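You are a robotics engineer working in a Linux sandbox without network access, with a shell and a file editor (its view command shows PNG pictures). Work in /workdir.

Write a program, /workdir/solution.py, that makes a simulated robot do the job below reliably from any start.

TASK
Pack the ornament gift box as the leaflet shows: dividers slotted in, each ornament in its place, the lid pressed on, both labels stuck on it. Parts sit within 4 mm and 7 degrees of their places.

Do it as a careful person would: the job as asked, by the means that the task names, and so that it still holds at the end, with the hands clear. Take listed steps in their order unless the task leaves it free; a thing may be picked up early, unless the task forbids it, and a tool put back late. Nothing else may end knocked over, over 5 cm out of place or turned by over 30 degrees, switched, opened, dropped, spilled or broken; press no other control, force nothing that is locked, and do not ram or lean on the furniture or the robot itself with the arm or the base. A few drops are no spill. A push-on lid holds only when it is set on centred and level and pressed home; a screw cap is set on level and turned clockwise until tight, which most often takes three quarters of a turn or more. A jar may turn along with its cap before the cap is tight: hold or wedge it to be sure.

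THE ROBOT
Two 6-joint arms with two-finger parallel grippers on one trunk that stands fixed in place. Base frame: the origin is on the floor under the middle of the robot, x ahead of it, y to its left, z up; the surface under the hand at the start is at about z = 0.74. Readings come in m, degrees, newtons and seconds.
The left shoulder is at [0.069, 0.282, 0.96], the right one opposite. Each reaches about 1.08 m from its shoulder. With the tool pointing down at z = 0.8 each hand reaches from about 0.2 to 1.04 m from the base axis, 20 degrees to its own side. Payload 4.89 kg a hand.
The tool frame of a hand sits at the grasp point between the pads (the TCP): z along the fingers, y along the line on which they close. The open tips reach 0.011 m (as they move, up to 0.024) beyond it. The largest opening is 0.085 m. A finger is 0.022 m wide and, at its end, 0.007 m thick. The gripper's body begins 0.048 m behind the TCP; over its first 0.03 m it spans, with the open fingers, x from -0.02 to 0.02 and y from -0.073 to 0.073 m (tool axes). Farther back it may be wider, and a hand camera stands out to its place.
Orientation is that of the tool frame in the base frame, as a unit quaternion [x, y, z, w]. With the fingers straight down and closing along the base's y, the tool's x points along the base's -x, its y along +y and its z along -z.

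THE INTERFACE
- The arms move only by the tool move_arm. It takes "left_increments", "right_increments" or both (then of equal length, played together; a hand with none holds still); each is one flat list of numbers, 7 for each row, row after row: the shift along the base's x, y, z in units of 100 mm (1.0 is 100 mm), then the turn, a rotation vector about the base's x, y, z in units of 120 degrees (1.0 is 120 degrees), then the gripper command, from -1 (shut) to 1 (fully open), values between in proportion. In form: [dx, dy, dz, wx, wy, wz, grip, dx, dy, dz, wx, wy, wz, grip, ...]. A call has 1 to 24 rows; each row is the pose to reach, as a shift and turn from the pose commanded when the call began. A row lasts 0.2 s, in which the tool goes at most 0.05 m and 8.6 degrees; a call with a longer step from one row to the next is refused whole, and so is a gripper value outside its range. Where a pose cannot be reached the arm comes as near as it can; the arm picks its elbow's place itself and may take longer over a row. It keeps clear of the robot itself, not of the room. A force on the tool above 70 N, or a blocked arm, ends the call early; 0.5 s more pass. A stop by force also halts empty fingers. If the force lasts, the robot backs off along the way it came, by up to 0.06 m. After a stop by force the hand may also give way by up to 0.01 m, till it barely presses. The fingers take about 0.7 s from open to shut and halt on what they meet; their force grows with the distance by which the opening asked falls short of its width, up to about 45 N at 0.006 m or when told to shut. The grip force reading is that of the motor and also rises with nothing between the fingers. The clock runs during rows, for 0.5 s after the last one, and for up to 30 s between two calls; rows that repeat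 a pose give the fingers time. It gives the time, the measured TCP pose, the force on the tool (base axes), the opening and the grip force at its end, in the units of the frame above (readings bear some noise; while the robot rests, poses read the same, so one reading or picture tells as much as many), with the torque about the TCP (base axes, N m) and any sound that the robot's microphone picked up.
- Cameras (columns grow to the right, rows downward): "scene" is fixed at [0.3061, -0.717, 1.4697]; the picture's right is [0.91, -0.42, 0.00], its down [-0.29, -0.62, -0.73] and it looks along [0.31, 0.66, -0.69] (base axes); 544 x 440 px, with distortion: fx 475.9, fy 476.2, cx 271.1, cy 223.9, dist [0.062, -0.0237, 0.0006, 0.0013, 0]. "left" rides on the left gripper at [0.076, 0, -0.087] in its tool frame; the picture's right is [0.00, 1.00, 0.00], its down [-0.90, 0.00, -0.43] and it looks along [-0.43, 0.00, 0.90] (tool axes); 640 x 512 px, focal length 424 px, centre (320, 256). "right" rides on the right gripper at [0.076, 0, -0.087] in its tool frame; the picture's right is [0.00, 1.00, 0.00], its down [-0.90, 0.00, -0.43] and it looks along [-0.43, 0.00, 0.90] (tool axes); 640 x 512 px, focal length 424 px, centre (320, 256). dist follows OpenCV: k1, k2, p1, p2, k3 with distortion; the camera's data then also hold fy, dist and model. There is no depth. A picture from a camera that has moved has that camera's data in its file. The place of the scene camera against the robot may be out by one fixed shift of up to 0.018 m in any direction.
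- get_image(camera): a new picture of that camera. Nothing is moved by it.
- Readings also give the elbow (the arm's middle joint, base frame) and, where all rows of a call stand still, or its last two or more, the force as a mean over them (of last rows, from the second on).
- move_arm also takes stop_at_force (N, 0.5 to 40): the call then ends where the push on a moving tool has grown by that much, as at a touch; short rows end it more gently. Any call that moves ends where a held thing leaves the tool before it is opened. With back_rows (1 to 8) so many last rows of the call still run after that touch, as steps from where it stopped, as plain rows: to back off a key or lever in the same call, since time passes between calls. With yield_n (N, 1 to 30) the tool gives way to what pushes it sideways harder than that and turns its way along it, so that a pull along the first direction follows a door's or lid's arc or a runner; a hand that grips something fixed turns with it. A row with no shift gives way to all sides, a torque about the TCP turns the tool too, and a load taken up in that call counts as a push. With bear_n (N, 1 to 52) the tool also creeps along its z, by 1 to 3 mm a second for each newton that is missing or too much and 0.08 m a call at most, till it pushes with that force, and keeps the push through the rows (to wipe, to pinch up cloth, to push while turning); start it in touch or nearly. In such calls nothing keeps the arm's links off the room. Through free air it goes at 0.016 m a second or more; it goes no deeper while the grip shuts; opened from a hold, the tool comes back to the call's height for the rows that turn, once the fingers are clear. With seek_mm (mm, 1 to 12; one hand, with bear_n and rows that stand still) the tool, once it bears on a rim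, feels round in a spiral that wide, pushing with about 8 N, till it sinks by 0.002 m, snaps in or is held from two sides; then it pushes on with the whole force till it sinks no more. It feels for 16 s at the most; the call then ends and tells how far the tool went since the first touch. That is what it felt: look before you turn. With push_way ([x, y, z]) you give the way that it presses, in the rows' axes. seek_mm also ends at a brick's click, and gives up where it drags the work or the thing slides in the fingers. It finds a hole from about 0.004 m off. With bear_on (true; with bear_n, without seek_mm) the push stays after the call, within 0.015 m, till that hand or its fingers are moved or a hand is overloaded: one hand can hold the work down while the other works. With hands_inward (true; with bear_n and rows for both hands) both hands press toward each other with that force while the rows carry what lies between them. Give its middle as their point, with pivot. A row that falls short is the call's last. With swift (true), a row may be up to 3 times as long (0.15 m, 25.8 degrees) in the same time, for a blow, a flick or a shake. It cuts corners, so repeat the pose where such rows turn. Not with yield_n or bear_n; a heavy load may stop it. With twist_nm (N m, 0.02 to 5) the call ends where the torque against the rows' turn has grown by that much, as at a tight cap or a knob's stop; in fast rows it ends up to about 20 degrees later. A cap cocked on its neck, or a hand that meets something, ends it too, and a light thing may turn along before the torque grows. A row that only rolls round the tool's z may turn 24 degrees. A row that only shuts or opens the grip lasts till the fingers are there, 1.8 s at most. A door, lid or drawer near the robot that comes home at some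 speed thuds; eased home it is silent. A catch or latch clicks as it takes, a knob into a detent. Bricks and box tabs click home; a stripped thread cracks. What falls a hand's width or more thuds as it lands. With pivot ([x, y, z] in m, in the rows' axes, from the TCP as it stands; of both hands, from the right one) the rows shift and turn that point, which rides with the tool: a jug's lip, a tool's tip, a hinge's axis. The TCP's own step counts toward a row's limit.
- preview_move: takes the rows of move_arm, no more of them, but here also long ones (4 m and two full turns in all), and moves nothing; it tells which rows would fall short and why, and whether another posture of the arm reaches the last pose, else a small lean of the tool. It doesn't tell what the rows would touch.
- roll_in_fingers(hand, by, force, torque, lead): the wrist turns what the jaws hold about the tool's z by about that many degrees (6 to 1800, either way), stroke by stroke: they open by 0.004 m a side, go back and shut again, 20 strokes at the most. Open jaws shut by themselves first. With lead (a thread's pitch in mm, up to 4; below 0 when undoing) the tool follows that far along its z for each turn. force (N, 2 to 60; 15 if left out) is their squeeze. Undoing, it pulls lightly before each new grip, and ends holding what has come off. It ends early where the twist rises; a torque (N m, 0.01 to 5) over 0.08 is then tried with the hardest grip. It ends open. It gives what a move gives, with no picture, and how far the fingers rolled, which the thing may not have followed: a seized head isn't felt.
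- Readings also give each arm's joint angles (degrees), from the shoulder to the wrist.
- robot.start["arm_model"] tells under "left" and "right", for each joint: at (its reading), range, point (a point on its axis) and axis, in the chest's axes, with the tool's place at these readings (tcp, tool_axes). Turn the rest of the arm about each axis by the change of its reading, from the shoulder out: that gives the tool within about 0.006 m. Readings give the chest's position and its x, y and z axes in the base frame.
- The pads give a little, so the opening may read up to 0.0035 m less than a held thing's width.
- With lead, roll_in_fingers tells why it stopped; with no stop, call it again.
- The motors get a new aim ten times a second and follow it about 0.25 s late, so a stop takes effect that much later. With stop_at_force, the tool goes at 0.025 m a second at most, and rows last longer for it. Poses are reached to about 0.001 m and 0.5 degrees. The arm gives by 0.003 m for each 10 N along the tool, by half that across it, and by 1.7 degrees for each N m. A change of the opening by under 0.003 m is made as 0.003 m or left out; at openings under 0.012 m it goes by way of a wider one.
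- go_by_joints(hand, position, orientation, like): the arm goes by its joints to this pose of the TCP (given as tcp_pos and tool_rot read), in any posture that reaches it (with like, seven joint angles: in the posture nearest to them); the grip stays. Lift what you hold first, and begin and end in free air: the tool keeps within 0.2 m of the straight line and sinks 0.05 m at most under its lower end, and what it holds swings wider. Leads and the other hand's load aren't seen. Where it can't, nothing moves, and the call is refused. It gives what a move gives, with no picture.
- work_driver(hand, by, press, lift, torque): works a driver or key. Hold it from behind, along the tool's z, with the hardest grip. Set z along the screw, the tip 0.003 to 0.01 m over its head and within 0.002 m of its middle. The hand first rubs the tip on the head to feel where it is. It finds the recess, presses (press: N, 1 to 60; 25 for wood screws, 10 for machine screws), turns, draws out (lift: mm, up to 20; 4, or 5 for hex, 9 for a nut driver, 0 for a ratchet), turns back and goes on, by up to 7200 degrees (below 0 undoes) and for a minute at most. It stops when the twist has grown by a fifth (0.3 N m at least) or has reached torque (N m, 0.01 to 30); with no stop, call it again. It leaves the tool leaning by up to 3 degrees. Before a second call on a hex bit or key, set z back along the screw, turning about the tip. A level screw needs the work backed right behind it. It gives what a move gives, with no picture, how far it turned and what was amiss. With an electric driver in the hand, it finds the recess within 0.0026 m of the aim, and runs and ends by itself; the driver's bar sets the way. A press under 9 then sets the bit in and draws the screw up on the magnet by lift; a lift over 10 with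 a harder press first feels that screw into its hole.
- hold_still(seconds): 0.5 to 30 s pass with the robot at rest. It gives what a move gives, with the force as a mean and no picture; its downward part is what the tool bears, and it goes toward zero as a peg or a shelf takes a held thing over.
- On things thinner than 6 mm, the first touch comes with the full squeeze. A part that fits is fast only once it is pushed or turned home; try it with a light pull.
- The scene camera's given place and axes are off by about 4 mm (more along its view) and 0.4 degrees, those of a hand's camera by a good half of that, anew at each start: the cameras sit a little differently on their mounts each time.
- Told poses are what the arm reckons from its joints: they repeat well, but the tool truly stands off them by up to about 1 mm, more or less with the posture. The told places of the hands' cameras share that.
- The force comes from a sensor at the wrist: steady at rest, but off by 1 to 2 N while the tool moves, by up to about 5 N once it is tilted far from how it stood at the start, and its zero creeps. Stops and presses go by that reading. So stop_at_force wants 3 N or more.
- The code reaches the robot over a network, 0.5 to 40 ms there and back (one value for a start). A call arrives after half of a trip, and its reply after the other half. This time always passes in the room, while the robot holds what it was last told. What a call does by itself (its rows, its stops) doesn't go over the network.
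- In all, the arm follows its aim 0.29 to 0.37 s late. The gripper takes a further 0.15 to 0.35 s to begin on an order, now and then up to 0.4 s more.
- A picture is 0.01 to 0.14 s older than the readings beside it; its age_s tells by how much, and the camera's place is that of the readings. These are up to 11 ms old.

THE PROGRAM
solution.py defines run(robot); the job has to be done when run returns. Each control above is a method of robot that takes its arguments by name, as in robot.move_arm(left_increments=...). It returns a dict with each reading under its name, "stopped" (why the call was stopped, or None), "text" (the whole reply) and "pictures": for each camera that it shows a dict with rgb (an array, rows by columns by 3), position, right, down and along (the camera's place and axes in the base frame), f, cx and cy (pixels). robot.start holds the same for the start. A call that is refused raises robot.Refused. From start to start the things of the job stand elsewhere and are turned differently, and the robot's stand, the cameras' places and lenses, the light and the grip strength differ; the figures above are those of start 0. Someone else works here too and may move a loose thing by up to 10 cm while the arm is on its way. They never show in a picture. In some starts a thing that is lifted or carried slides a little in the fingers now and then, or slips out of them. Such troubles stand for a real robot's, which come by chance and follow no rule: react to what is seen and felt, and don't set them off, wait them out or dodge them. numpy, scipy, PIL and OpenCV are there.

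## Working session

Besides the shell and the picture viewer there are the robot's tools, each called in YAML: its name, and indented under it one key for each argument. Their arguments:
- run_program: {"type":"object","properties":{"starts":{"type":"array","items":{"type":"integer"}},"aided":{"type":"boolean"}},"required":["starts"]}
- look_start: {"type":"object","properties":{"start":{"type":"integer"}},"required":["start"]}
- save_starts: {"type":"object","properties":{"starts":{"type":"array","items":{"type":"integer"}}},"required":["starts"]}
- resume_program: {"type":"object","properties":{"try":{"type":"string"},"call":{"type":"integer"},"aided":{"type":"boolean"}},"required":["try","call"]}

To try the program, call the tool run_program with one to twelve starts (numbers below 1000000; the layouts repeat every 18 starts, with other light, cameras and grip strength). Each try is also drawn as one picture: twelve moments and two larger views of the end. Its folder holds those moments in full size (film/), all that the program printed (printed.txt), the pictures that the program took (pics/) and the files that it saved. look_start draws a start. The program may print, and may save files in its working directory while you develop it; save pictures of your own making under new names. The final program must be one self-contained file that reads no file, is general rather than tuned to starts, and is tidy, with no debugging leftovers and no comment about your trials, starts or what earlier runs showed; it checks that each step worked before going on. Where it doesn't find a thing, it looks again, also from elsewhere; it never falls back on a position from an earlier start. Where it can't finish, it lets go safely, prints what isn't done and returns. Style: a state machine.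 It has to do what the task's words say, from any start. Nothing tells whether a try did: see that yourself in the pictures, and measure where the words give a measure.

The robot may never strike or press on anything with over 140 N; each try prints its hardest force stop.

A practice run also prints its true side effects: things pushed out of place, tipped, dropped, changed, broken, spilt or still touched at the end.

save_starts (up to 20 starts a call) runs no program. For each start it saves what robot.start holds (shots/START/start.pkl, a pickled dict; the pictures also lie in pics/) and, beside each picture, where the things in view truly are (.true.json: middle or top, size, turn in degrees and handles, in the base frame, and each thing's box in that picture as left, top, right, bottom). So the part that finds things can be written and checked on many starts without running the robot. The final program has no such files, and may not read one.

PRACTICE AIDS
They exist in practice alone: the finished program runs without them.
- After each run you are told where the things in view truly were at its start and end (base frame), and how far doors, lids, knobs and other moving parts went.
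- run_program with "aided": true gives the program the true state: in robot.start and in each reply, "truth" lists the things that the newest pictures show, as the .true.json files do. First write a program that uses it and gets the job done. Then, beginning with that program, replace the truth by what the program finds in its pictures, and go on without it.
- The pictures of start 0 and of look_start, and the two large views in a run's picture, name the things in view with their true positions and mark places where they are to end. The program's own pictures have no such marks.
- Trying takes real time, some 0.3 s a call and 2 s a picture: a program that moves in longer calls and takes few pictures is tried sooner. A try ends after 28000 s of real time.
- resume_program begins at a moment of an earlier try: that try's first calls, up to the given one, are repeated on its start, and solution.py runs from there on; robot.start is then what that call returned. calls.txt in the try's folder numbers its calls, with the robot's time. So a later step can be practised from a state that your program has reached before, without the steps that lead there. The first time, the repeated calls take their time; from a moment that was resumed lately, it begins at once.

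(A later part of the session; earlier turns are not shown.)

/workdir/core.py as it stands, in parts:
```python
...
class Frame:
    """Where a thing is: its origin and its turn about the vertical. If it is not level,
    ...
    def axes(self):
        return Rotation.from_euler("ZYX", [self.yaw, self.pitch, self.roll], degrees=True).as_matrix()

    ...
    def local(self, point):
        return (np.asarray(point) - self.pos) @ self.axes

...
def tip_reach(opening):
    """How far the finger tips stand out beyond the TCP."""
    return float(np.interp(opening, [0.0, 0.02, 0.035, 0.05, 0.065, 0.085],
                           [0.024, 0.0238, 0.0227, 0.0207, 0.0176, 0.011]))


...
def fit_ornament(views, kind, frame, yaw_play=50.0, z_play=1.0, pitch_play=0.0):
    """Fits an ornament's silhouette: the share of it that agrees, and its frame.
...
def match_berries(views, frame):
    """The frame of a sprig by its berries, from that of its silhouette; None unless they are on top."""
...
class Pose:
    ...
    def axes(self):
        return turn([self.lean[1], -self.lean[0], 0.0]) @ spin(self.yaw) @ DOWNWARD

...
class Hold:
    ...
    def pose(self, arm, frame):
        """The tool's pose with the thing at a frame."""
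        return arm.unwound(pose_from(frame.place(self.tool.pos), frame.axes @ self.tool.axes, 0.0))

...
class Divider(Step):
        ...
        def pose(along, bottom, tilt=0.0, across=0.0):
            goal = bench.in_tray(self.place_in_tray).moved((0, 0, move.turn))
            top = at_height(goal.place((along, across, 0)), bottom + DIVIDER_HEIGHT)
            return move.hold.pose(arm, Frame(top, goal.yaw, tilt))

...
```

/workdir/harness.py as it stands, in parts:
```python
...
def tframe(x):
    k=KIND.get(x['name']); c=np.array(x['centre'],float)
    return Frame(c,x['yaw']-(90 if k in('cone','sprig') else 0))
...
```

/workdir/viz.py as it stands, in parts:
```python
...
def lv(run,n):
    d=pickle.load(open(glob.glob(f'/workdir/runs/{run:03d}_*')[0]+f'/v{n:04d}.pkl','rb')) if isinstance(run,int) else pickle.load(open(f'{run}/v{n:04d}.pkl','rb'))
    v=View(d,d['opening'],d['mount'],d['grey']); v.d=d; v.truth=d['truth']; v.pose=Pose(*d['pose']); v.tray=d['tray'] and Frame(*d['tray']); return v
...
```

run_program:
  starts: [150,151,152,153,154,155,156,157,158,159,160,161]
  aided: true

```text
start 150: the program ran to its end; ended at 1181 s after 583 calls; force stops 0; side effects: none; picture: runs/115_start150/film.png
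truly, at the start (base frame, m): large kraft tray middle [0.63, -0.041, 0.762], turned -10.0 degrees; long divider middle [0.838, -0.016, 0.764], turned -90.0 degrees; short divider middle [0.872, -0.016, 0.764], turned -90.0 degrees; short divider middle [0.906, -0.016, 0.764], turned -90.0 degrees; red bauble middle [0.571, 0.378, 0.76], turned 68.0 degrees; red bauble middle [0.657, 0.098, 0.76], turned 83.0 degrees; gold bauble middle [0.706, 0.23, 0.764], turned -105.0 degrees; gold bauble middle [0.502, 0.184, 0.76], turned -94.0 degrees; red yarn ball middle [0.761, 0.09, 0.756], turned -51.0 degrees; red yarn ball middle [0.559, 0.272, 0.756], turned -1.0 degrees; gilded pine cone middle [0.773, 0.32, 0.759], turned 180.0 degrees; gilded pine cone middle [0.773, 0.2, 0.759], turned 0.0 degrees; berry sprig middle [0.858, 0.456, 0.754], turned -62.0 degrees; cinnamon bundle middle [0.842, 0.33, 0.756], turned -92.0 degrees; berry sprig middle [0.828, 0.198, 0.758], turned 0.0 degrees; cinnamon bundle middle [0.993, 0.295, 0.752], turned 132.0 degrees
truly, at the end (base frame, m): large kraft tray middle [0.63, -0.044, 0.762], turned -10.0 degrees; long divider middle [0.631, -0.044, 0.762], turned 170.0 degrees; short divider middle [0.574, -0.034, 0.762], turned -101.0 degrees; short divider middle [0.687, -0.054, 0.762], turned -100.0 degrees; red bauble middle [0.725, -0.001, 0.763], turned 52.0 degrees; red bauble middle [0.535, -0.088, 0.763], turned 65.0 degrees; gold bauble middle [0.705, -0.12, 0.763], turned 99.0 degrees; gold bauble middle [0.556, 0.031, 0.763], turned -83.0 degrees; red yarn ball middle [0.554, -0.005, 0.761], turned -15.0 degrees; red yarn ball middle [0.707, -0.084, 0.76], turned 3.0 degrees; gilded pine cone middle [0.717, -0.036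, 0.76], turned 78.0 degrees; gilded pine cone middle [0.544, -0.054, 0.76], turned -99.0 degrees; berry sprig middle [0.635, -0.022, 0.758], turned 79.0 degrees; cinnamon bundle middle [0.619, -0.105, 0.756], turned -11.0 degrees; berry sprig middle [0.627, -0.067, 0.758], turned -100.0 degrees; cinnamon bundle middle [0.641, 0.016, 0.756], turned 170.0 degrees
The box is packed.
calls 583 pics 118 t 1181.1

start 151: the program ran to its end; ended at 1225 s after 600 calls; force stops 0; side effects: none; picture: runs/115_start151/film.png
truly, at the start (base frame, m): large kraft tray middle [0.67, 0.025, 0.762], turned -90.0 degrees; long divider middle [0.794, 0.014, 0.764], turned -95.0 degrees; short divider middle [0.828, 0.011, 0.764], turned -95.0 degrees; short divider middle [0.862, 0.009, 0.764], turned -95.0 degrees; red bauble middle [0.493, 0.402, 0.76], turned -143.0 degrees; red bauble middle [0.663, 0.25, 0.766], turned -90.0 degrees; gold bauble middle [0.409, 0.154, 0.76], turned -32.0 degrees; gold bauble middle [0.643, 0.189, 0.764], turned -60.0 degrees; red yarn ball middle [0.824, 0.358, 0.76], turned 122.0 degrees; red yarn ball middle [0.831, 0.427, 0.76], turned 52.0 degrees; gilded pine cone middle [0.723, 0.37, 0.759], turned 180.0 degrees; gilded pine cone middle [0.723, 0.25, 0.759], turned 0.0 degrees; berry sprig middle [0.527, 0.071, 0.754], turned 9.0 degrees; cinnamon bundle middle [0.737, 0.506, 0.752], turned 39.0 degrees; berry sprig middle [0.817, 0.24, 0.758], turned 97.0 degrees; cinnamon bundle middle [0.994, 0.297, 0.752], turned 141.0 degrees
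truly, at the end (base frame, m): large kraft tray middle [0.67, 0.025, 0.762], turned -91.0 degrees; long divider middle [0.669, 0.025, 0.762], turned -91.0 degrees; short divider middle [0.671, 0.082, 0.762], turned 179.0 degrees; short divider middle [0.668, -0.032, 0.762], turned 179.0 degrees; red bauble middle [0.728, -0.061, 0.763], turned -43.0 degrees; red bauble middle [0.611, 0.113, 0.763], turned -172.0 degrees; gold bauble middle [0.606, -0.059, 0.763], turned 91.0 degrees; gold bauble middle [0.733, 0.111, 0.763], turned 157.0 degrees; red yarn ball middle [0.697, 0.111, 0.76], turned 27.0 degrees; red yarn ball middle [0.642, -0.056, 0.76], turned -39.0 degrees; gilded pine cone middle [0.693, -0.058, 0.76], turned -3.0 degrees; gilded pine cone middle [0.647, 0.11, 0.76], turned 180.0 degrees; berry sprig middle [0.647, 0.024, 0.758], turned 178.0 degrees; cinnamon bundle middle [0.73, 0.024, 0.756], turned -91.0 degrees; berry sprig middle [0.691, 0.025, 0.758], turned -2.0 degrees; cinnamon bundle middle [0.608, 0.029, 0.756], turned 88.0 degrees
The box is packed.
calls 600 pics 122 t 1224.8

start 152: the program ran to its end; ended at 1146 s after 551 calls; force stops 0; side effects: none; picture: runs/115_start152/film.png
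truly, at the start (base frame, m): large kraft tray middle [0.662, -0.011, 0.762], turned 5.0 degrees; long divider middle [0.829, -0.058, 0.764], turned -79.0 degrees; short divider middle [0.862, -0.052, 0.764], turned -79.0 degrees; short divider middle [0.896, -0.045, 0.764], turned -79.0 degrees; red bauble middle [0.995, 0.304, 0.76], turned -84.0 degrees; red bauble middle [0.746, 0.421, 0.76], turned -143.0 degrees; gold bauble middle [0.46, 0.214, 0.76], turned 66.0 degrees; gold bauble middle [0.592, 0.231, 0.76], turned 51.0 degrees; red yarn ball middle [0.892, 0.118, 0.756], turned -155.0 degrees; red yarn ball middle [0.488, 0.34, 0.756], turned -113.0 degrees; gilded pine cone middle [0.773, 0.32, 0.759], turned 180.0 degrees; gilded pine cone middle [0.773, 0.2, 0.759], turned 0.0 degrees; berry sprig middle [0.828, 0.324, 0.758], turned 0.0 degrees; cinnamon bundle middle [1.004, 0.39, 0.752], turned 144.0 degrees; berry sprig middle [0.573, 0.432, 0.754], turned -12.0 degrees; cinnamon bundle middle [0.917, 0.214, 0.756], turned 178.0 degrees
truly, at the end (base frame, m): large kraft tray middle [0.666, -0.014, 0.762], turned 5.0 degrees; long divider middle [0.667, -0.014, 0.762], turned -175.0 degrees; short divider middle [0.724, -0.009, 0.762], turned -85.0 degrees; short divider middle [0.61, -0.019, 0.762], turned -85.0 degrees; red bauble middle [0.585, -0.082, 0.763], turned 67.0 degrees; red bauble middle [0.746, 0.054, 0.763], turned -166.0 degrees; gold bauble middle [0.574, 0.038, 0.763], turned 99.0 degrees; gold bauble middle [0.756, -0.065, 0.763], turned -101.0 degrees; red yarn ball middle [0.752, -0.031, 0.76], turned -140.0 degrees; red yarn ball middle [0.581, 0.003, 0.76], turned -89.0 degrees; gilded pine cone middle [0.585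, -0.047, 0.76], turned -84.0 degrees; gilded pine cone middle [0.747, 0.018, 0.76], turned 94.0 degrees; berry sprig middle [0.663, 0.008, 0.758], turned 95.0 degrees; cinnamon bundle middle [0.672, -0.074, 0.756], turned -175.0 degrees; berry sprig middle [0.668, -0.036, 0.758], turned -85.0 degrees; cinnamon bundle middle [0.66, 0.047, 0.756], turned -175.0 degrees
The box is packed.
calls 551 pics 110 t 1145.5

start 153: the program ran to its end; ended at 1098 s after 552 calls; force stops 0; side effects: none; picture: runs/115_start153/film.png
truly, at the start (base frame, m): large kraft tray middle [0.579, -0.052, 0.762], turned 3.0 degrees; long divider middle [0.774, -0.123, 0.764], turned -108.0 degrees; short divider middle [0.806, -0.133, 0.764], turned -108.0 degrees; short divider middle [0.839, -0.143, 0.764], turned -108.0 degrees; red bauble middle [0.586, 0.366, 0.764], turned -52.0 degrees; red bauble middle [0.85, 0.432, 0.76], turned -161.0 degrees; gold bauble middle [0.624, 0.152, 0.76], turned 83.0 degrees; gold bauble middle [0.496, 0.169, 0.76], turned -129.0 degrees; red yarn ball middle [0.748, 0.091, 0.756], turned -80.0 degrees; red yarn ball middle [0.589, 0.167, 0.76], turned -90.0 degrees; gilded pine cone middle [0.723, 0.32, 0.759], turned 180.0 degrees; gilded pine cone middle [0.723, 0.2, 0.759], turned 0.0 degrees; berry sprig middle [0.914, 0.316, 0.754], turned -24.0 degrees; cinnamon bundle middle [0.787, 0.323, 0.756], turned -74.0 degrees; berry sprig middle [0.778, 0.198, 0.758], turned 0.0 degrees; cinnamon bundle middle [0.837, 0.197, 0.756], turned -90.0 degrees
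truly, at the end (base frame, m): large kraft tray middle [0.583, -0.053, 0.762], turned 3.0 degrees; long divider middle [0.584, -0.053, 0.762], turned -177.0 degrees; short divider middle [0.641, -0.05, 0.762], turned -86.0 degrees; short divider middle [0.526, -0.056, 0.762], turned -87.0 degrees; red bauble middle [0.664, 0.011, 0.763], turned 120.0 degrees; red bauble middle [0.5, -0.118, 0.763], turned -84.0 degrees; gold bauble middle [0.671, -0.109, 0.763], turned -75.0 degrees; gold bauble middle [0.494, 0.002, 0.763], turned -94.0 degrees; red yarn ball middle [0.496, -0.033, 0.76], turned -48.0 degrees; red yarn ball middle [0.668, -0.073, 0.76], turned -62.0 degrees; gilded pine cone middle [0.5, -0.082, 0.76], turned -86.0 degrees; gilded pine cone middle [0.665, -0.024, 0.76], turned 92.0 degrees; berry sprig middle [0.582, -0.076, 0.758], turned -87.0 degrees; cinnamon bundle middle [0.586, -0.115, 0.756], turned 3.0 degrees; berry sprig middle [0.582, -0.03, 0.758], turned 93.0 degrees; cinnamon bundle middle [0.579, 0.008, 0.756], turned 4.0 degrees
The box is packed.
calls 552 pics 114 t 1097.7

start 154: the program ran to its end; ended at 1139 s after 559 calls; force stops 0; side effects: none; picture: runs/115_start154/film.png
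truly, at the start (base frame, m): large kraft tray middle [0.525, -0.004, 0.762], turned 124.0 degrees; long divider middle [0.814, 0.046, 0.764], turned -111.0 degrees; short divider middle [0.846, 0.034, 0.764], turned -111.0 degrees; short divider middle [0.878, 0.022, 0.764], turned -111.0 degrees; red bauble middle [0.514, 0.184, 0.76], turned -7.0 degrees; red bauble middle [0.738, -0.014, 0.76], turned 80.0 degrees; gold bauble middle [0.907, 0.21, 0.764], turned -176.0 degrees; gold bauble middle [0.729, 0.133, 0.76], turned 116.0 degrees; red yarn ball middle [0.849, 0.233, 0.76], turned 60.0 degrees; red yarn ball middle [1.006, 0.402, 0.756], turned 176.0 degrees; gilded pine cone middle [0.773, 0.37, 0.759], turned 180.0 degrees; gilded pine cone middle [0.773, 0.25, 0.759], turned 0.0 degrees; berry sprig middle [0.775, 0.462, 0.757], turned -170.0 degrees; cinnamon bundle middle [0.624, 0.433, 0.756], turned -2.0 degrees; berry sprig middle [1.003, 0.325, 0.754], turned -111.0 degrees; cinnamon bundle middle [0.926, 0.47, 0.752], turned -163.0 degrees
truly, at the end (base frame, m): large kraft tray middle [0.523, -0.002, 0.762], turned 125.0 degrees; long divider middle [0.523, -0.001, 0.762], turned -55.0 degrees; short divider middle [0.49, 0.046, 0.762], turned -145.0 degrees; short divider middle [0.556, -0.048, 0.762], turned -144.0 degrees; red bauble middle [0.425, 0.034, 0.763], turned -66.0 degrees; red bauble middle [0.622, -0.036, 0.763], turned -48.0 degrees; gold bauble middle [0.522, -0.108, 0.763], turned 159.0 degrees; gold bauble middle [0.524, 0.103, 0.763], turned 139.0 degrees; red yarn ball middle [0.495, 0.083, 0.76], turned 17.0 degrees; red yarn ball middle [0.55, -0.084, 0.76], turned -100.0 degrees; gilded pine cone middle [0.591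, -0.055, 0.76], turned 34.0 degrees; gilded pine cone middle [0.454, 0.053, 0.76], turned -144.0 degrees; berry sprig middle [0.506, -0.014, 0.758], turned -145.0 degrees; cinnamon bundle middle [0.473, -0.037, 0.756], turned -55.0 degrees; berry sprig middle [0.542, 0.01, 0.758], turned 35.0 degrees; cinnamon bundle middle [0.573, 0.034, 0.756], turned 125.0 degrees
The box is packed.
calls 559 pics 115 t 1138.9

start 155: the program ran to its end; ended at 1134 s after 548 calls; force stops 0; side effects: none; picture: runs/115_start155/film.png
truly, at the start (base frame, m): large kraft tray middle [0.426, -0.063, 0.762], turned 175.0 degrees; long divider middle [0.667, -0.069, 0.764], turned -70.0 degrees; short divider middle [0.699, -0.058, 0.764], turned -70.0 degrees; short divider middle [0.731, -0.046, 0.764], turned -70.0 degrees; red bauble middle [0.413, 0.112, 0.76], turned -166.0 degrees; red bauble middle [0.532, 0.163, 0.764], turned -172.0 degrees; gold bauble middle [0.514, 0.446, 0.76], turned -75.0 degrees; gold bauble middle [0.353, 0.32, 0.76], turned 82.0 degrees; red yarn ball middle [0.532, 0.071, 0.756], turned 90.0 degrees; red yarn ball middle [0.354, 0.173, 0.756], turned -77.0 degrees; gilded pine cone middle [0.623, 0.32, 0.759], turned 180.0 degrees; gilded pine cone middle [0.623, 0.2, 0.759], turned 0.0 degrees; berry sprig middle [0.678, 0.324, 0.758], turned 0.0 degrees; cinnamon bundle middle [0.764, 0.305, 0.756], turned -137.0 degrees; berry sprig middle [0.622, 0.07, 0.754], turned -92.0 degrees; cinnamon bundle middle [0.742, 0.162, 0.756], turned 122.0 degrees
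truly, at the end (base frame, m): large kraft tray middle [0.425, -0.064, 0.762], turned 175.0 degrees; long divider middle [0.425, -0.064, 0.762], turned 175.0 degrees; short divider middle [0.368, -0.059, 0.762], turned -95.0 degrees; short divider middle [0.482, -0.069, 0.762], turned -94.0 degrees; red bauble middle [0.336, -0.117, 0.763], turned -129.0 degrees; red bauble middle [0.516, -0.011, 0.763], turned 46.0 degrees; gold bauble middle [0.504, -0.131, 0.763], turned 106.0 degrees; gold bauble middle [0.345, 0.004, 0.763], turned 90.0 degrees; red yarn ball middle [0.343, -0.032, 0.76], turned 110.0 degrees; red yarn ball middle [0.507, -0.096, 0.76], turned -35.0 degrees; gilded pine cone middle [0.511, -0.046, 0.76], turned 84.0 degrees; gilded pine cone middle [0.34, -0.082, 0.76], turned -93.0 degrees; berry sprig middle [0.427, -0.042, 0.758], turned 85.0 degrees; cinnamon bundle middle [0.43, -0.003, 0.756], turned 176.0 degrees; berry sprig middle [0.423, -0.086, 0.758], turned -95.0 degrees; cinnamon bundle middle [0.42, -0.125, 0.756], turned 175.0 degrees
The box is packed.
calls 548 pics 109 t 1134.5

start 156: the program ran to its end; ended at 1156 s after 554 calls; force stops 0; side effects: none; picture: runs/115_start156/film.png
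truly, at the start (base frame, m): large kraft tray middle [0.553, -0.073, 0.762], turned 82.0 degrees; long divider middle [0.753, -0.077, 0.764], turned -57.0 degrees; short divider middle [0.781, -0.059, 0.764], turned -57.0 degrees; short divider middle [0.81, -0.04, 0.764], turned -57.0 degrees; red bauble middle [0.799, 0.216, 0.764], turned -15.0 degrees; red bauble middle [0.663, 0.16, 0.764], turned -114.0 degrees; gold bauble middle [0.492, 0.35, 0.76], turned 162.0 degrees; gold bauble middle [0.689, 0.097, 0.76], turned 99.0 degrees; red yarn ball middle [0.627, 0.083, 0.756], turned -54.0 degrees; red yarn ball middle [0.512, 0.086, 0.756], turned 105.0 degrees; gilded pine cone middle [0.723, 0.32, 0.759], turned 180.0 degrees; gilded pine cone middle [0.723, 0.2, 0.759], turned 0.0 degrees; berry sprig middle [0.821, 0.439, 0.754], turned -106.0 degrees; cinnamon bundle middle [0.933, 0.231, 0.752], turned -3.0 degrees; berry sprig middle [0.815, 0.142, 0.758], turned 103.0 degrees; cinnamon bundle middle [0.953, 0.317, 0.752], turned 2.0 degrees
truly, at the end (base frame, m): large kraft tray middle [0.557, -0.073, 0.762], turned 83.0 degrees; long divider middle [0.557, -0.073, 0.762], turned 83.0 degrees; short divider middle [0.565, -0.016, 0.762], turned -7.0 degrees; short divider middle [0.55, -0.13, 0.762], turned -7.0 degrees; red bauble middle [0.606, -0.167, 0.763], turned 162.0 degrees; red bauble middle [0.509, 0.019, 0.763], turned -173.0 degrees; gold bauble middle [0.487, -0.151, 0.763], turned 22.0 degrees; gold bauble middle [0.629, 0.003, 0.763], turned -21.0 degrees; red yarn ball middle [0.522, -0.153, 0.76], turned -119.0 degrees; red yarn ball middle [0.591, 0.007, 0.76], turned 67.0 degrees; gilded pine cone middle [0.571, -0.16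, 0.76], turned -8.0 degrees; berry sprig middle [0.58, -0.078, 0.758], turned -7.0 degrees; cinnamon bundle middle [0.496, -0.066, 0.756], turned -97.0 degrees; berry sprig middle [0.535, -0.07, 0.758], turned 173.0 degrees; cinnamon bundle middle [0.619, -0.081, 0.756], turned -97.0 degrees; striped price label middle [0.514, 0.002, 0.786], turned -97.0 degrees
The box is packed.
calls 554 pics 109 t 1156.0

start 157: the program ran to its end; ended at 1167 s after 577 calls; force stops 0; side effects: none; picture: runs/115_start157/film.png
truly, at the start (base frame, m): large kraft tray middle [0.621, 0.005, 0.762], turned 77.0 degrees; long divider middle [0.78, 0.03, 0.764], turned -106.0 degrees; short divider middle [0.813, 0.02, 0.764], turned -106.0 degrees; short divider middle [0.846, 0.011, 0.764], turned -106.0 degrees; red bauble middle [0.659, 0.482, 0.764], turned 12.0 degrees; red bauble middle [0.482, 0.218, 0.76], turned -92.0 degrees; gold bauble middle [0.718, 0.179, 0.76], turned -129.0 degrees; gold bauble middle [0.736, 0.472, 0.764], turned -173.0 degrees; red yarn ball middle [0.573, 0.517, 0.756], turned 41.0 degrees; red yarn ball middle [0.635, 0.344, 0.76], turned -179.0 degrees; gilded pine cone middle [0.773, 0.42, 0.759], turned 180.0 degrees; gilded pine cone middle [0.773, 0.3, 0.759], turned 0.0 degrees; berry sprig middle [0.615, 0.176, 0.754], turned 77.0 degrees; cinnamon bundle middle [0.953, 0.466, 0.754], turned -21.0 degrees; berry sprig middle [0.869, 0.265, 0.758], turned 57.0 degrees; cinnamon bundle middle [0.982, 0.365, 0.752], turned -119.0 degrees
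truly, at the end (base frame, m): large kraft tray middle [0.623, 0.007, 0.762], turned 77.0 degrees; long divider middle [0.624, 0.007, 0.762], turned -103.0 degrees; short divider middle [0.637, 0.062, 0.762], turned 167.0 degrees; short divider middle [0.61, -0.049, 0.762], turned 167.0 degrees; red bauble middle [0.662, -0.092, 0.763], turned 94.0 degrees; red bauble middle [0.584, 0.103, 0.763], turned -172.0 degrees; gold bauble middle [0.701, 0.074, 0.763], turned 109.0 degrees; gold bauble middle [0.544, -0.065, 0.763], turned 65.0 degrees; red yarn ball middle [0.579, -0.069, 0.76], turned -70.0 degrees; red yarn ball middle [0.666, 0.082, 0.76], turned 72.0 degrees; gilded pine cone middle [0.629, -0.08, 0.76], turned -15.0 degrees; gilded pine cone middle [0.619, 0.093, 0.76], turned 168.0 degrees; berry sprig middle [0.601, 0.008, 0.758], turned 167.0 degrees; cinnamon bundle middle [0.682, -0.008, 0.756], turned -103.0 degrees; berry sprig middle [0.645, 0.001, 0.758], turned -13.0 degrees; cinnamon bundle middle [0.563, 0.02, 0.756], turned 76.0 degrees
Not done: the first berry sprig (it seems to be 4 mm and 1 degrees off its place)
calls 577 pics 124 t 1166.7

start 158: the program ran to its end; ended at 1168 s after 591 calls; force stops 0; side effects: none; picture: runs/115_start158/film.png
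truly, at the start (base frame, m): large kraft tray middle [0.606, -0.061, 0.762], turned 110.0 degrees; long divider middle [0.848, -0.025, 0.764], turned -90.0 degrees; short divider middle [0.882, -0.025, 0.764], turned -90.0 degrees; short divider middle [0.916, -0.025, 0.764], turned -90.0 degrees; red bauble middle [0.422, 0.11, 0.76], turned -156.0 degrees; red bauble middle [0.691, 0.168, 0.764], turned 8.0 degrees; gold bauble middle [0.886, 0.089, 0.76], turned -74.0 degrees; gold bauble middle [0.641, 0.144, 0.764], turned -85.0 degrees; red yarn ball middle [0.638, 0.444, 0.756], turned 102.0 degrees; red yarn ball middle [0.53, 0.136, 0.756], turned -120.0 degrees; gilded pine cone middle [0.775, 0.319, 0.759], turned -178.0 degrees; gilded pine cone middle [0.779, 0.199, 0.759], turned 2.0 degrees; berry sprig middle [0.501, 0.316, 0.754], turned -98.0 degrees; cinnamon bundle middle [0.932, 0.36, 0.755], turned -24.0 degrees; berry sprig middle [0.793, 0.1, 0.757], turned 23.0 degrees; cinnamon bundle middle [0.892, 0.223, 0.756], turned -92.0 degrees
truly, at the end (base frame, m): large kraft tray middle [0.611, -0.062, 0.762], turned 110.0 degrees; long divider middle [0.61, -0.061, 0.762], turned -70.0 degrees; short divider middle [0.592, -0.007, 0.762], turned -160.0 degrees; short divider middle [0.63, -0.115, 0.762], turned -160.0 degrees; red bauble middle [0.697, -0.122, 0.763], turned 121.0 degrees; red bauble middle [0.525, -0.002, 0.763], turned 4.0 degrees; gold bauble middle [0.583, -0.164, 0.763], turned -161.0 degrees; gold bauble middle [0.639, 0.042, 0.763], turned -165.0 degrees; red yarn ball middle [0.616, -0.148, 0.76], turned -18.0 degrees; red yarn ball middle [0.608, 0.026, 0.76], turned -163.0 degrees; gilded pine cone middle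 [0.662, -0.131, 0.76], turned 19.0 degrees; gilded pine cone middle [0.559, 0.008, 0.76], turned -159.0 degrees; berry sprig middle [0.632, -0.055, 0.758], turned 20.0 degrees; cinnamon bundle middle [0.67, -0.04, 0.756], turned -70.0 degrees; berry sprig middle [0.591, -0.07, 0.758], turned -160.0 degrees; cinnamon bundle middle [0.554, -0.082, 0.756], turned -71.0 degrees
The box is packed.
calls 591 pics 115 t 1168.1

start 159: the program ran to its end; ended at 1063 s after 531 calls; force stops 0; side effects: none; picture: runs/115_start159/film.png
truly, at the start (base frame, m): large kraft tray middle [0.439, -0.077, 0.762], turned -38.0 degrees; long divider middle [0.659, -0.115, 0.764], turned -108.0 degrees; short divider middle [0.691, -0.126, 0.764], turned -108.0 degrees; short divider middle [0.724, -0.136, 0.764], turned -108.0 degrees; red bauble middle [0.832, 0.32, 0.76], turned -126.0 degrees; red bauble middle [0.717, 0.253, 0.764], turned -145.0 degrees; gold bauble middle [0.642, 0.077, 0.76], turned 90.0 degrees; gold bauble middle [0.475, 0.136, 0.764], turned 177.0 degrees; red yarn ball middle [0.422, 0.118, 0.756], turned -95.0 degrees; red yarn ball middle [0.494, 0.358, 0.76], turned -119.0 degrees; gilded pine cone middle [0.623, 0.32, 0.759], turned 180.0 degrees; gilded pine cone middle [0.623, 0.2, 0.759], turned 0.0 degrees; berry sprig middle [0.679, 0.396, 0.757], turned -125.0 degrees; cinnamon bundle middle [0.832, 0.26, 0.752], turned -177.0 degrees; berry sprig middle [0.3, 0.274, 0.754], turned -3.0 degrees; cinnamon bundle middle [0.682, 0.15, 0.756], turned 5.0 degrees
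truly, at the end (base frame, m): large kraft tray middle [0.44, -0.077, 0.762], turned -39.0 degrees; long divider middle [0.441, -0.077, 0.762], turned 141.0 degrees; short divider middle [0.396, -0.041, 0.762], turned -129.0 degrees; short divider middle [0.485, -0.113, 0.762], turned -129.0 degrees; red bauble middle [0.545, -0.085, 0.763], turned -156.0 degrees; red bauble middle [0.336, -0.072, 0.763], turned 150.0 degrees; gold bauble middle [0.471, -0.178, 0.763], turned 50.0 degrees; gold bauble middle [0.41, 0.023, 0.763], turned -180.0 degrees; red yarn ball middle [0.39, -0.006, 0.76], turned -107.0 degrees; red yarn ball middle [0.49, -0.15, 0.76], turned -148.0 degrees; gilded pine cone middle [0.521, -0.112, 0.76], turned 50.0 degrees; gilded pine cone middle [0.36, -0.045, 0.76], turned -128.0 degrees; berry sprig middle [0.454, -0.061, 0.758], turned 51.0 degrees; cinnamon bundle middle [0.479, -0.031, 0.756], turned 141.0 degrees; berry sprig middle [0.427, -0.095, 0.758], turned -129.0 degrees; cinnamon bundle middle [0.401, -0.126, 0.756], turned -40.0 degrees
The box is packed.
calls 531 pics 108 t 1063.0

start 160: the program ran to its end; ended at 1060 s after 531 calls; force stops 0; side effects: none; picture: runs/115_start160/film.png
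truly, at the start (base frame, m): large kraft tray middle [0.394, 0.053, 0.762], turned -7.0 degrees; long divider middle [0.697, 0.093, 0.764], turned -89.0 degrees; short divider middle [0.731, 0.094, 0.764], turned -89.0 degrees; short divider middle [0.765, 0.095, 0.764], turned -89.0 degrees; red bauble middle [0.53, 0.471, 0.764], turned 17.0 degrees; red bauble middle [0.605, 0.204, 0.76], turned -4.0 degrees; gold bauble middle [0.622, 0.507, 0.76], turned 92.0 degrees; gold bauble middle [0.415, 0.396, 0.76], turned 83.0 degrees; red yarn ball middle [0.377, 0.518, 0.756], turned -66.0 degrees; red yarn ball middle [0.407, 0.261, 0.756], turned -101.0 degrees; gilded pine cone middle [0.628, 0.427, 0.759], turned -179.0 degrees; gilded pine cone middle [0.63, 0.307, 0.759], turned 1.0 degrees; berry sprig middle [0.606, 0.049, 0.754], turned 46.0 degrees; cinnamon bundle middle [0.761, 0.515, 0.755], turned -151.0 degrees; berry sprig middle [0.741, 0.345, 0.758], turned 12.0 degrees; striped price label middle [0.486, -0.176, 0.78], turned 9.0 degrees
truly, at the end (base frame, m): large kraft tray middle [0.396, 0.049, 0.762], turned -7.0 degrees; long divider middle [0.395, 0.049, 0.762], turned -7.0 degrees; short divider middle [0.338, 0.056, 0.762], turned -97.0 degrees; short divider middle [0.452, 0.042, 0.762], turned -97.0 degrees; red bauble middle [0.488, 0.098, 0.763], turned -162.0 degrees; red bauble middle [0.303, 0.001, 0.763], turned 11.0 degrees; gold bauble middle [0.318, 0.12, 0.763], turned 78.0 degrees; red yarn ball middle [0.474, 0.014, 0.76], turned -85.0 degrees; red yarn ball middle [0.315, 0.084, 0.76], turned -80.0 degrees; gilded pine cone middle [0.481, 0.064, 0.76], turned 82.0 degrees; gilded pine cone middle [0.309, 0.036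, 0.76], turned -96.0 degrees; berry sprig middle [0.393, 0.027, 0.758], turned -97.0 degrees; cinnamon bundle middle [0.387, -0.011, 0.756], turned 172.0 degrees; berry sprig middle [0.399, 0.071, 0.758], turned 83.0 degrees; cinnamon bundle middle [0.403, 0.11, 0.756], turned -7.0 degrees; striped price label middle [0.471, 0.095, 0.786], turned 173.0 degrees
The box is packed.
calls 531 pics 107 t 1060.0

start 161: the program ran to its end; ended at 1161 s after 578 calls; force stops 0; side effects: none; picture: runs/115_start161/film.png
truly, at the start (base frame, m): large kraft tray middle [0.579, -0.003, 0.762], turned 167.0 degrees; long divider middle [0.848, -0.025, 0.764], turned -90.0 degrees; short divider middle [0.882, -0.025, 0.764], turned -90.0 degrees; short divider middle [0.916, -0.025, 0.764], turned -90.0 degrees; red bauble middle [0.562, 0.328, 0.756], turned -78.0 degrees; red bauble middle [0.778, -0.109, 0.76], turned -148.0 degrees; gold bauble middle [0.714, 0.331, 0.765], turned -166.0 degrees; gold bauble middle [0.792, 0.446, 0.76], turned -161.0 degrees; red yarn ball middle [0.598, 0.259, 0.756], turned 158.0 degrees; red yarn ball middle [0.508, 0.153, 0.756], turned -42.0 degrees; gilded pine cone middle [0.773, 0.32, 0.759], turned 180.0 degrees; gilded pine cone middle [0.773, 0.2, 0.759], turned 0.0 degrees; berry sprig middle [0.755, -0.009, 0.754], turned -20.0 degrees; cinnamon bundle middle [0.882, 0.297, 0.756], turned -177.0 degrees; berry sprig middle [0.869, 0.202, 0.758], turned 34.0 degrees; cinnamon bundle middle [1.011, 0.273, 0.752], turned -76.0 degrees
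truly, at the end (base frame, m): large kraft tray middle [0.579, -0.004, 0.762], turned 166.0 degrees; long divider middle [0.579, -0.004, 0.762], turned 166.0 degrees; short divider middle [0.523, 0.01, 0.762], turned -104.0 degrees; short divider middle [0.635, -0.017, 0.762], turned -103.0 degrees; red bauble middle [0.678, 0.035, 0.763], turned 58.0 degrees; red bauble middle [0.482, -0.04, 0.763], turned 98.0 degrees; gold bauble middle [0.509, 0.075, 0.763], turned -80.0 degrees; gold bauble middle [0.647, -0.083, 0.763], turned 69.0 degrees; red yarn ball middle [0.654, -0.048, 0.76], turned 155.0 degrees; red yarn ball middle [0.501, 0.04, 0.76], turned -33.0 degrees; gilded pine cone middle [0.665, 0.0, 0.76], turned 75.0 degrees; gilded pine cone middle [0.49, -0.008, 0.76], turned -103.0 degrees; berry sprig middle [0.573, -0.026, 0.758], turned -104.0 degrees; cinnamon bundle middle [0.563, -0.063, 0.756], turned 166.0 degrees; berry sprig middle [0.584, 0.018, 0.758], turned 76.0 degrees; cinnamon bundle middle [0.594, 0.055, 0.756], turned -14.0 degrees
The box is packed.
calls 578 pics 116 t 1160.7
```

```bash
cd /workdir && python3 judge.py 115 | cut -c1-220; grep -H "^the " runs/115_*/log.txt | cut -c10-150; awk '/^#14 /,/^#15/' runs/115_start157/log.txt | cut -c1-150; awk '/first berry sprig place/,/second berry/' runs/115_start157/moves.txt | cut -c1-130 | head -50
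```

```text
115_start150 12
115_start151 12
115_start152 12
115_start153 12
115_start154 12
115_start155 12
115_start156 12
115_start157 12 sprig(-4.1,-0.1 a0 t0)
115_start158 12 gold(2.4,0.3 a0 t61)
115_start159 12
115_start160 12
115_start161 12 red(0.8,0.4 a0 t43)
red 24 mean [-0.2 -1.   0.  49.8] sd [0.9 0.8 0.  1.8] max 3.0
gold 24 mean [ 0.2 -0.8  0.  50.3] sd [1.2 0.9 0.  2.6] max 2.9
yarn 24 mean [-0.2  0.1  0.  39.7] sd [ 1.3  0.8  0.  46.6] max 2.7
cone 24 mean [-0.1  0.   0.  90. ] sd [0.9 0.6 1.2 0. ] max 2.0
sprig 24 mean [-0.   0.6 -0.   0. ] sd [1.3 0.7 0.3 0. ] max 4.1
cinnamon 24 mean [ 0.1  0.9 -0.1  0. ] sd [0.9 0.7 0.5 0. ] max 2.9
start154/log.txt:the price label: the right arm has no free way
#14 the first berry sprig  @391 t=782
   find>pick @393 cpu 0
   pick>place @401 cpu 0 left lean 0 yaw -14 open 44 w 25.2 
   place>check @410 cpu 1 trayerr [-0.7  0.9 -0.4]
   check>correct @412 cpu 1 err [-4.5  5.8 -0.9] trayerr [-0.7  0.8 -0.4] TRUE [-4.3  6.   0. ] tilt 0
   correct>check @416 cpu 0 push
   check>done @418 cpu 1 err [-4.1  0.7 -1. ] seen 4.2 -1.0 trayerr [-0.6  0.8 -0.4] TRUE [-4.2  0.9  0. ] tilt 0
#15 the second berry sprig  @418 t=831
-- the first berry sprig place
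402 l t804 [587.8  10.7 860.5] F [ 0.5 -0.6 -0.1] T [90. 70. 20.] w 25.2 rows 18 stop None 
404 l t806 [575.8 -38.2 860.2] F [ 0.3 -0.2 -0.4] T [50. 50. 20.] w 25.2 rows 4 stop None 
406 l t807 [588.   10.5 860.2] F [ 0.5 -0.3 -0.2] T [40. 60. 10.] w 25.2 rows 3 stop None 
407 l t809 [586.8   5.2 829.8] F [ 0.3 -0.3 -0.5] T [50. 40. 20.] w 25.2 rows 1 stop None 
408 l t811 [586.5   5.4 792.8] F [ 0.2 -0.8  0. ] T [120.  30.  30.] w 25.2 rows 10 stop 4 
409 l t813 [586.5   5.5 792.8] F [ 0.3 -0.5  0. ] T [70. 50. 20.] w 32.0 rows 2 stop None 
410 l t814 [586.6   5.2 824.6] F [ 0.3 -0.3 -0.6] T [40. 40.  0.] w 32.0 rows 4 stop None 
-- the first berry sprig check
411 l t817 [600.8  30.9 899. ] F [ 0.8 -0.2  0. ] T [ 40.  80. -70.] w 85.2 rows 9 stop None 
-- the first berry sprig correct
413 l t821 [592.3   5.  833.4] F [0.2 0.  0.4] T [  0.  70. -30.] w 65.3 rows 11 stop None 
414 l t824 [601.2   2.6 788.9] F [0.6 0.2 0.8] T [-20. 110. -20.] w 65.3 rows 12 stop 5 
415 l t827 [612.4   3.  789.7] F [ 0.4 -0.2  0. ] T [ 30.  70. -10.] w 65.3 rows 13 stop None 
416 l t829 [600.7   5.9 838.2] F [ 0.3  0.  -0.1] T [ 10.  50. -20.] w 65.3 rows 6 stop None 
-- the first berry sprig check
417 l t831 [606.5  25.8 899.1] F [ 1.  -0.4  0.2] T [ 80.  90. -70.] w 85.2 rows 8 stop None 
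-- the second berry sprig find
```

```bash
cd /workdir && cat > t_sp3.py <<'E'
from viz import *
import harness,re
for f in sorted(glob.glob('runs/105_*/log.txt')+glob.glob('runs/115_*/log.txt')):
    run=f[:-8]
    for blk in re.split(r'\n(?=#)',open(f).read()):
        if not blk.startswith(('#14','#15')): continue
        a=int(re.findall(r'pick>place @(\d+)',blk)[-1]); b=int(re.findall(r'place>check @(\d+)',blk)[-1])
        ns=[n for n in range(a+1,b+1) if glob.glob(f'{run}/v{n:04d}.pkl')]
        v=lv(run,ns[0]); xs=[x for x in v.truth if x['name']=='berry sprig' and x['centre'][2]>.8]
        T=harness.tframe(xs[0]); loc=(T.pos-v.pose.pos)@v.pose.axes*1000
        exp=Frame(v.pose.pos+v.pose.axes[:,2]*(tip_reach(.025)-.0045),v.pose.yaw+round((T.yaw-v.pose.yaw)/180)*180)
        h=match_berries([v],exp); s,g=fit_ornament([v],'sprig',exp,yaw_play=.3,z_play=.01)
        e=re.findall(r'TRUE (\[.*?\])',blk)
        print(run[5:],blk[:3],'true',(exp.local(T.pos)*1000).round(1),'t',xs[0]['tilt'],'berries',h and (exp.local(h.pos)*1000).round(1)[:2],'sil %.2f %.1f'%(s,exp.local(g.pos)[0]*1000),'tw',round((T.yaw-v.pose.yaw)/180)%2,e[0],e[-1])
E
python3 t_sp3.py
```

```text
105_start106 #14 true [ 1.5  0.4 -0.3] t 0 berries [ 0.7 -1.4] sil 0.89 4.1 tw 0 [1.3 8.7 0. ] [0.3 0.5 0. ]
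105_start106 #15 true [ 1.5  0.5 -0.8] t 0 berries [ 0.6 -0.4] sil 0.73 5.6 tw 0 [-2.3  8.8 -1. ] [-1.3  0.6  0. ]
105_start107 #14 true [ 2.1 -0.2  1. ] t 0 berries [ 1.3 -1.2] sil 0.86 1.1 tw 1 [0.3 8.1 0. ] [ 0.1 -0.1  0. ]
105_start107 #15 true [-0.3 -0.6  0.7] t 0 berries [ 0.1 -0.5] sil 0.85 4.1 tw 0 [-2.8 10.8  0. ] [-1.9  1.3 -1. ]
105_start108 #14 true [0.6 0.3 0.6] t 0 berries None sil 0.90 1.2 tw 1 [-0.2  9.4  0. ] [-0.5  0.3  1. ]
105_start108 #15 true [ 0.2  0.  -1.6] t 19 berries None sil 0.74 2.5 tw 0 [-2.   6.5 -1. ] [-1.4  1.5  0. ]
105_start109 #14 true [0.7 0.4 2. ] t 0 berries None sil 0.88 0.5 tw 1 [1.  8.4 1. ] [0.2 0.3 0. ]
105_start109 #15 true [ 2.3 -0.6  0.7] t 0 berries [2.  0.1] sil 0.82 1.5 tw 1 [-1.9 10.4  1. ] [-2.2  0.4  0. ]
105_start110 #14 true [ 0.1  0.  -0.9] t 1 berries None sil 0.86 1.2 tw 1 [-0.4 10.4  0. ] [-1.4  1.3  1. ]
105_start110 #15 true [-1.  -0.2  0.7] t 1 berries [-0.4 -1.5] sil 0.79 3.9 tw 0 [0.2 8.4 1. ] [0.3 0.4 1. ]
105_start111 #14 true [ 0.9 -0.7 -0.4] t 5 berries None sil 0.90 0.4 tw 1 [ 1.   7.3 -2. ] [ 0.5 -0.7  0. ]
105_start111 #15 true [-0.1  0.1  2. ] t 4 berries [ 1.5 -0.1] sil 0.77 4.2 tw 0 [-0.2 10.4  0. ] [-0.6  1.3  0. ]
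105_start112 #14 true [1.4 0.4 0.5] t 8 berries None sil 0.67 6.1 tw 0 [ 1.8  7.2 -1. ] [2.  0.8 0. ]
105_start112 #15 true [-0.3 -0.1  0.9] t 1 berries [-0.1 -0.7] sil 0.84 -0.1 tw 1 [-1.2  8.  -2. ] [-0.6  1.   1. ]
105_start113 #14 true [ 0.  -0.7  2.5] t 0 berries [0.6 0.8] sil 0.87 4.3 tw 0 [-1.5  9.5  0. ] [-1.1  1.7 -1. ]
105_start113 #15 true [-0.2  0.8  0. ] t 0 berries [-2.4 -0.7] sil 0.81 2.8 tw 0 [1.3 8.1 0. ] [1.  0.3 0. ]
105_start114 #14 true [-0.7  0.3  0.2] t 1 berries [0.5 0.1] sil 0.87 -0.4 tw 1 [-1.6 10.5 -1. ] [-1.   1.5  0. ]
105_start114 #15 true [ 0.8 -0.3  0.1] t 0 berries [-0.8 -1.2] sil 0.86 4.0 tw 0 [-0.7  8.9  1. ] [-1.3 -0.2  0. ]
105_start115 #14 true [-0.4  0.2 -1.3] t 0 berries [-2.5 -0. ] sil 0.83 2.3 tw 0 [ 0.  11.3 -1. ] [0.  1.3 0. ]
105_start115 #15 true [1.7 0.2 0.6] t 0 berries [ 1.5 -0.5] sil 0.81 5.4 tw 0 [4.  7.3 0. ] [ 3.  -1.7  0. ]
105_start116 #14 true [ 0.5  0.  -0.1] t 1 berries [-0.5 -0.5] sil 0.78 4.5 tw 0 [ 1.7  9.3 -2. ] [1.  1.3 0. ]
105_start116 #15 true [-12.    0.   -1.5] t 0 berries None sil 0.92 -10.6 tw 1 [-1.7  9.3 -1. ] [-0.9  0.3  0. ]
105_start117 #14 true [ 1.8  0.5 -0.5] t 0 berries [-0.5 -0.5] sil 0.74 4.5 tw 0 [0.1 9.3 0. ] [-0.2  1.3  0. ]
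105_start117 #15 true [-0.6 -0.1 -0.5] t 1 berries None sil 0.88 1.6 tw 1 [-0.   8.3  0. ] [-0.8  0.3  0. ]
115_start150 #14 true [-0.1  0.2  0.1] t 0 berries [-0.4 -0.6] sil 0.88 0.1 tw 1 [-0.6 10.7 -2. ] [-1.   1.5  0. ]
115_start150 #15 true [ 0.9 -0.1  0. ] t 0 berries [-0.3 -1.1] sil 0.79 4.0 tw 0 [-1.7  9.1  0. ] [-1.3 -0.2 -1. ]
115_start151 #14 true [ 1.2 -0.  -0.4] t 0 berries [ 1.5 -0.4] sil 0.85 5.1 tw 0 [-2.1  9.2  1. ] [-1.8  0.3  0. ]
115_start151 #15 true [ 0.8  0.1 -0.9] t 0 berries [-1.5 -0.5] sil 0.79 2.1 tw 0 [1.1 9.3 1. ] [ 0.7 -0.7  0. ]
115_start152 #14 true [-0.5 -0.2  0.2] t 1 berries [-1.1 -1.4] sil 0.83 2.6 tw 0 [-1.4  8.5  1. ] [-1.1  0.5  0. ]
115_start152 #15 true [ 0.1 -0.3 -0.6] t 5 berries None sil 0.84 1.1 tw 1 [-0.3  4.4  0. ] [0.1 0.4 0. ]
115_start153 #14 true [ 1.4 -0.3  1.3] t 0 berries [ 1.  -0.5] sil 0.78 4.4 tw 0 [1.6 9.3 1. ] [0.2 0.3 0. ]
115_start153 #15 true [1.2 0.  0.9] t 0 berries [ 2.5 -0.6] sil 0.92 2.7 tw 1 [-3.6  9.2 -1. ] [-2.3  2.2  0. ]
115_start154 #14 true [-0.7 -0.4 -0.2] t 4 berries [ 1.  -1.3] sil 0.80 -0.2 tw 1 [ 0.4  8.5 -1. ] [-0.1 -0.9  0. ]
115_start154 #15 true [ 1.3 -0.5 -1.1] t 0 berries None sil 0.74 4.3 tw 0 [-1.   9.3 -1. ] [-1.1  0.7  0. ]
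115_start155 #14 true [ 0.1 -0.4  0.8] t 0 berries None sil 0.89 0.1 tw 1 [0.5 6.5 3. ] [ 0.2 -0.6  1. ]
115_start155 #15 true [1.1 0.6 0.8] t 0 berries [0.5 0. ] sil 0.79 4.7 tw 0 [-0.4  8.4  0. ] [0.  1.4 0. ]
115_start156 #14 true [0.5 0.4 0.7] t 0 berries [ 0.1 -0.5] sil 0.80 3.7 tw 0 [0.8 8.7 0. ] [-0.1  0.5  0. ]
115_start156 #15 true [ 1.5 -0.1 -0.2] t 0 berries [ 2.  -0.2] sil 0.85 2.6 tw 1 [-1.8  8.8  1. ] [-0.9  0.6  0. ]
115_start157 #14 true [1.4 0.2 1.4] t 7 berries [1.3 0.8] sil 0.84 5.5 tw 0 [-4.3  6.   0. ] [-4.2  0.9  0. ]
115_start157 #15 true [-0.9  0.5 -0.4] t 1 berries [-1.3 -0.8] sil 0.84 2.2 tw 0 [-0.3  8.1  0. ] [-0.1 -0.1  0. ]
115_start158 #14 true [-0.1  0.2 -0.1] t 4 berries [ 0.1 -1.1] sil 0.79 0.8 tw 1 [-0.8  8.4 -1. ] [-0.7 -0.2  0. ]
115_start158 #15 true [ 0.8  0.1 -0.4] t 0 berries None sil 0.89 2.4 tw 1 [-0.9  9.9  1. ] [-0.6  0.4  0. ]
115_start159 #14 true [ 0.7  0.2 -1. ] t 0 berries None sil 0.84 0.2 tw 1 [ 0.4  9.5 -1. ] [0.2 0.3 0. ]
115_start159 #15 true [ 0.3  0.2 -1.1] t 6 berries None sil 0.78 3.6 tw 0 [ 0.5  7.5 -1. ] [ 0.6 -0.3  0. ]
115_start160 #14 true [-0.7  0.3  0.4] t 1 berries [-1.4 -0.7] sil 0.82 3.2 tw 0 [0.8 4.6 0. ] [ 0.4 -0.5  0. ]
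115_start160 #15 true [ 0.4 -0.   1.7] t 7 berries [ 1.1 -0.9] sil 0.77 4.4 tw 0 [-1.1 10.7  0. ] [-0.2  1.5  0. ]
115_start161 #14 true [-0.7  0.1 -0.4] t 0 berries None sil 0.90 1.2 tw 1 [ 0.3 10.3  0. ] [0.5 1.1 0. ]
115_start161 #15 true [ 0.6 -0.8  1.8] t 1 berries [ 0.7 -0.8] sil 0.81 4.1 tw 0 [0.5 9.1 0. ] [ 0.2 -0.1  0. ]
```

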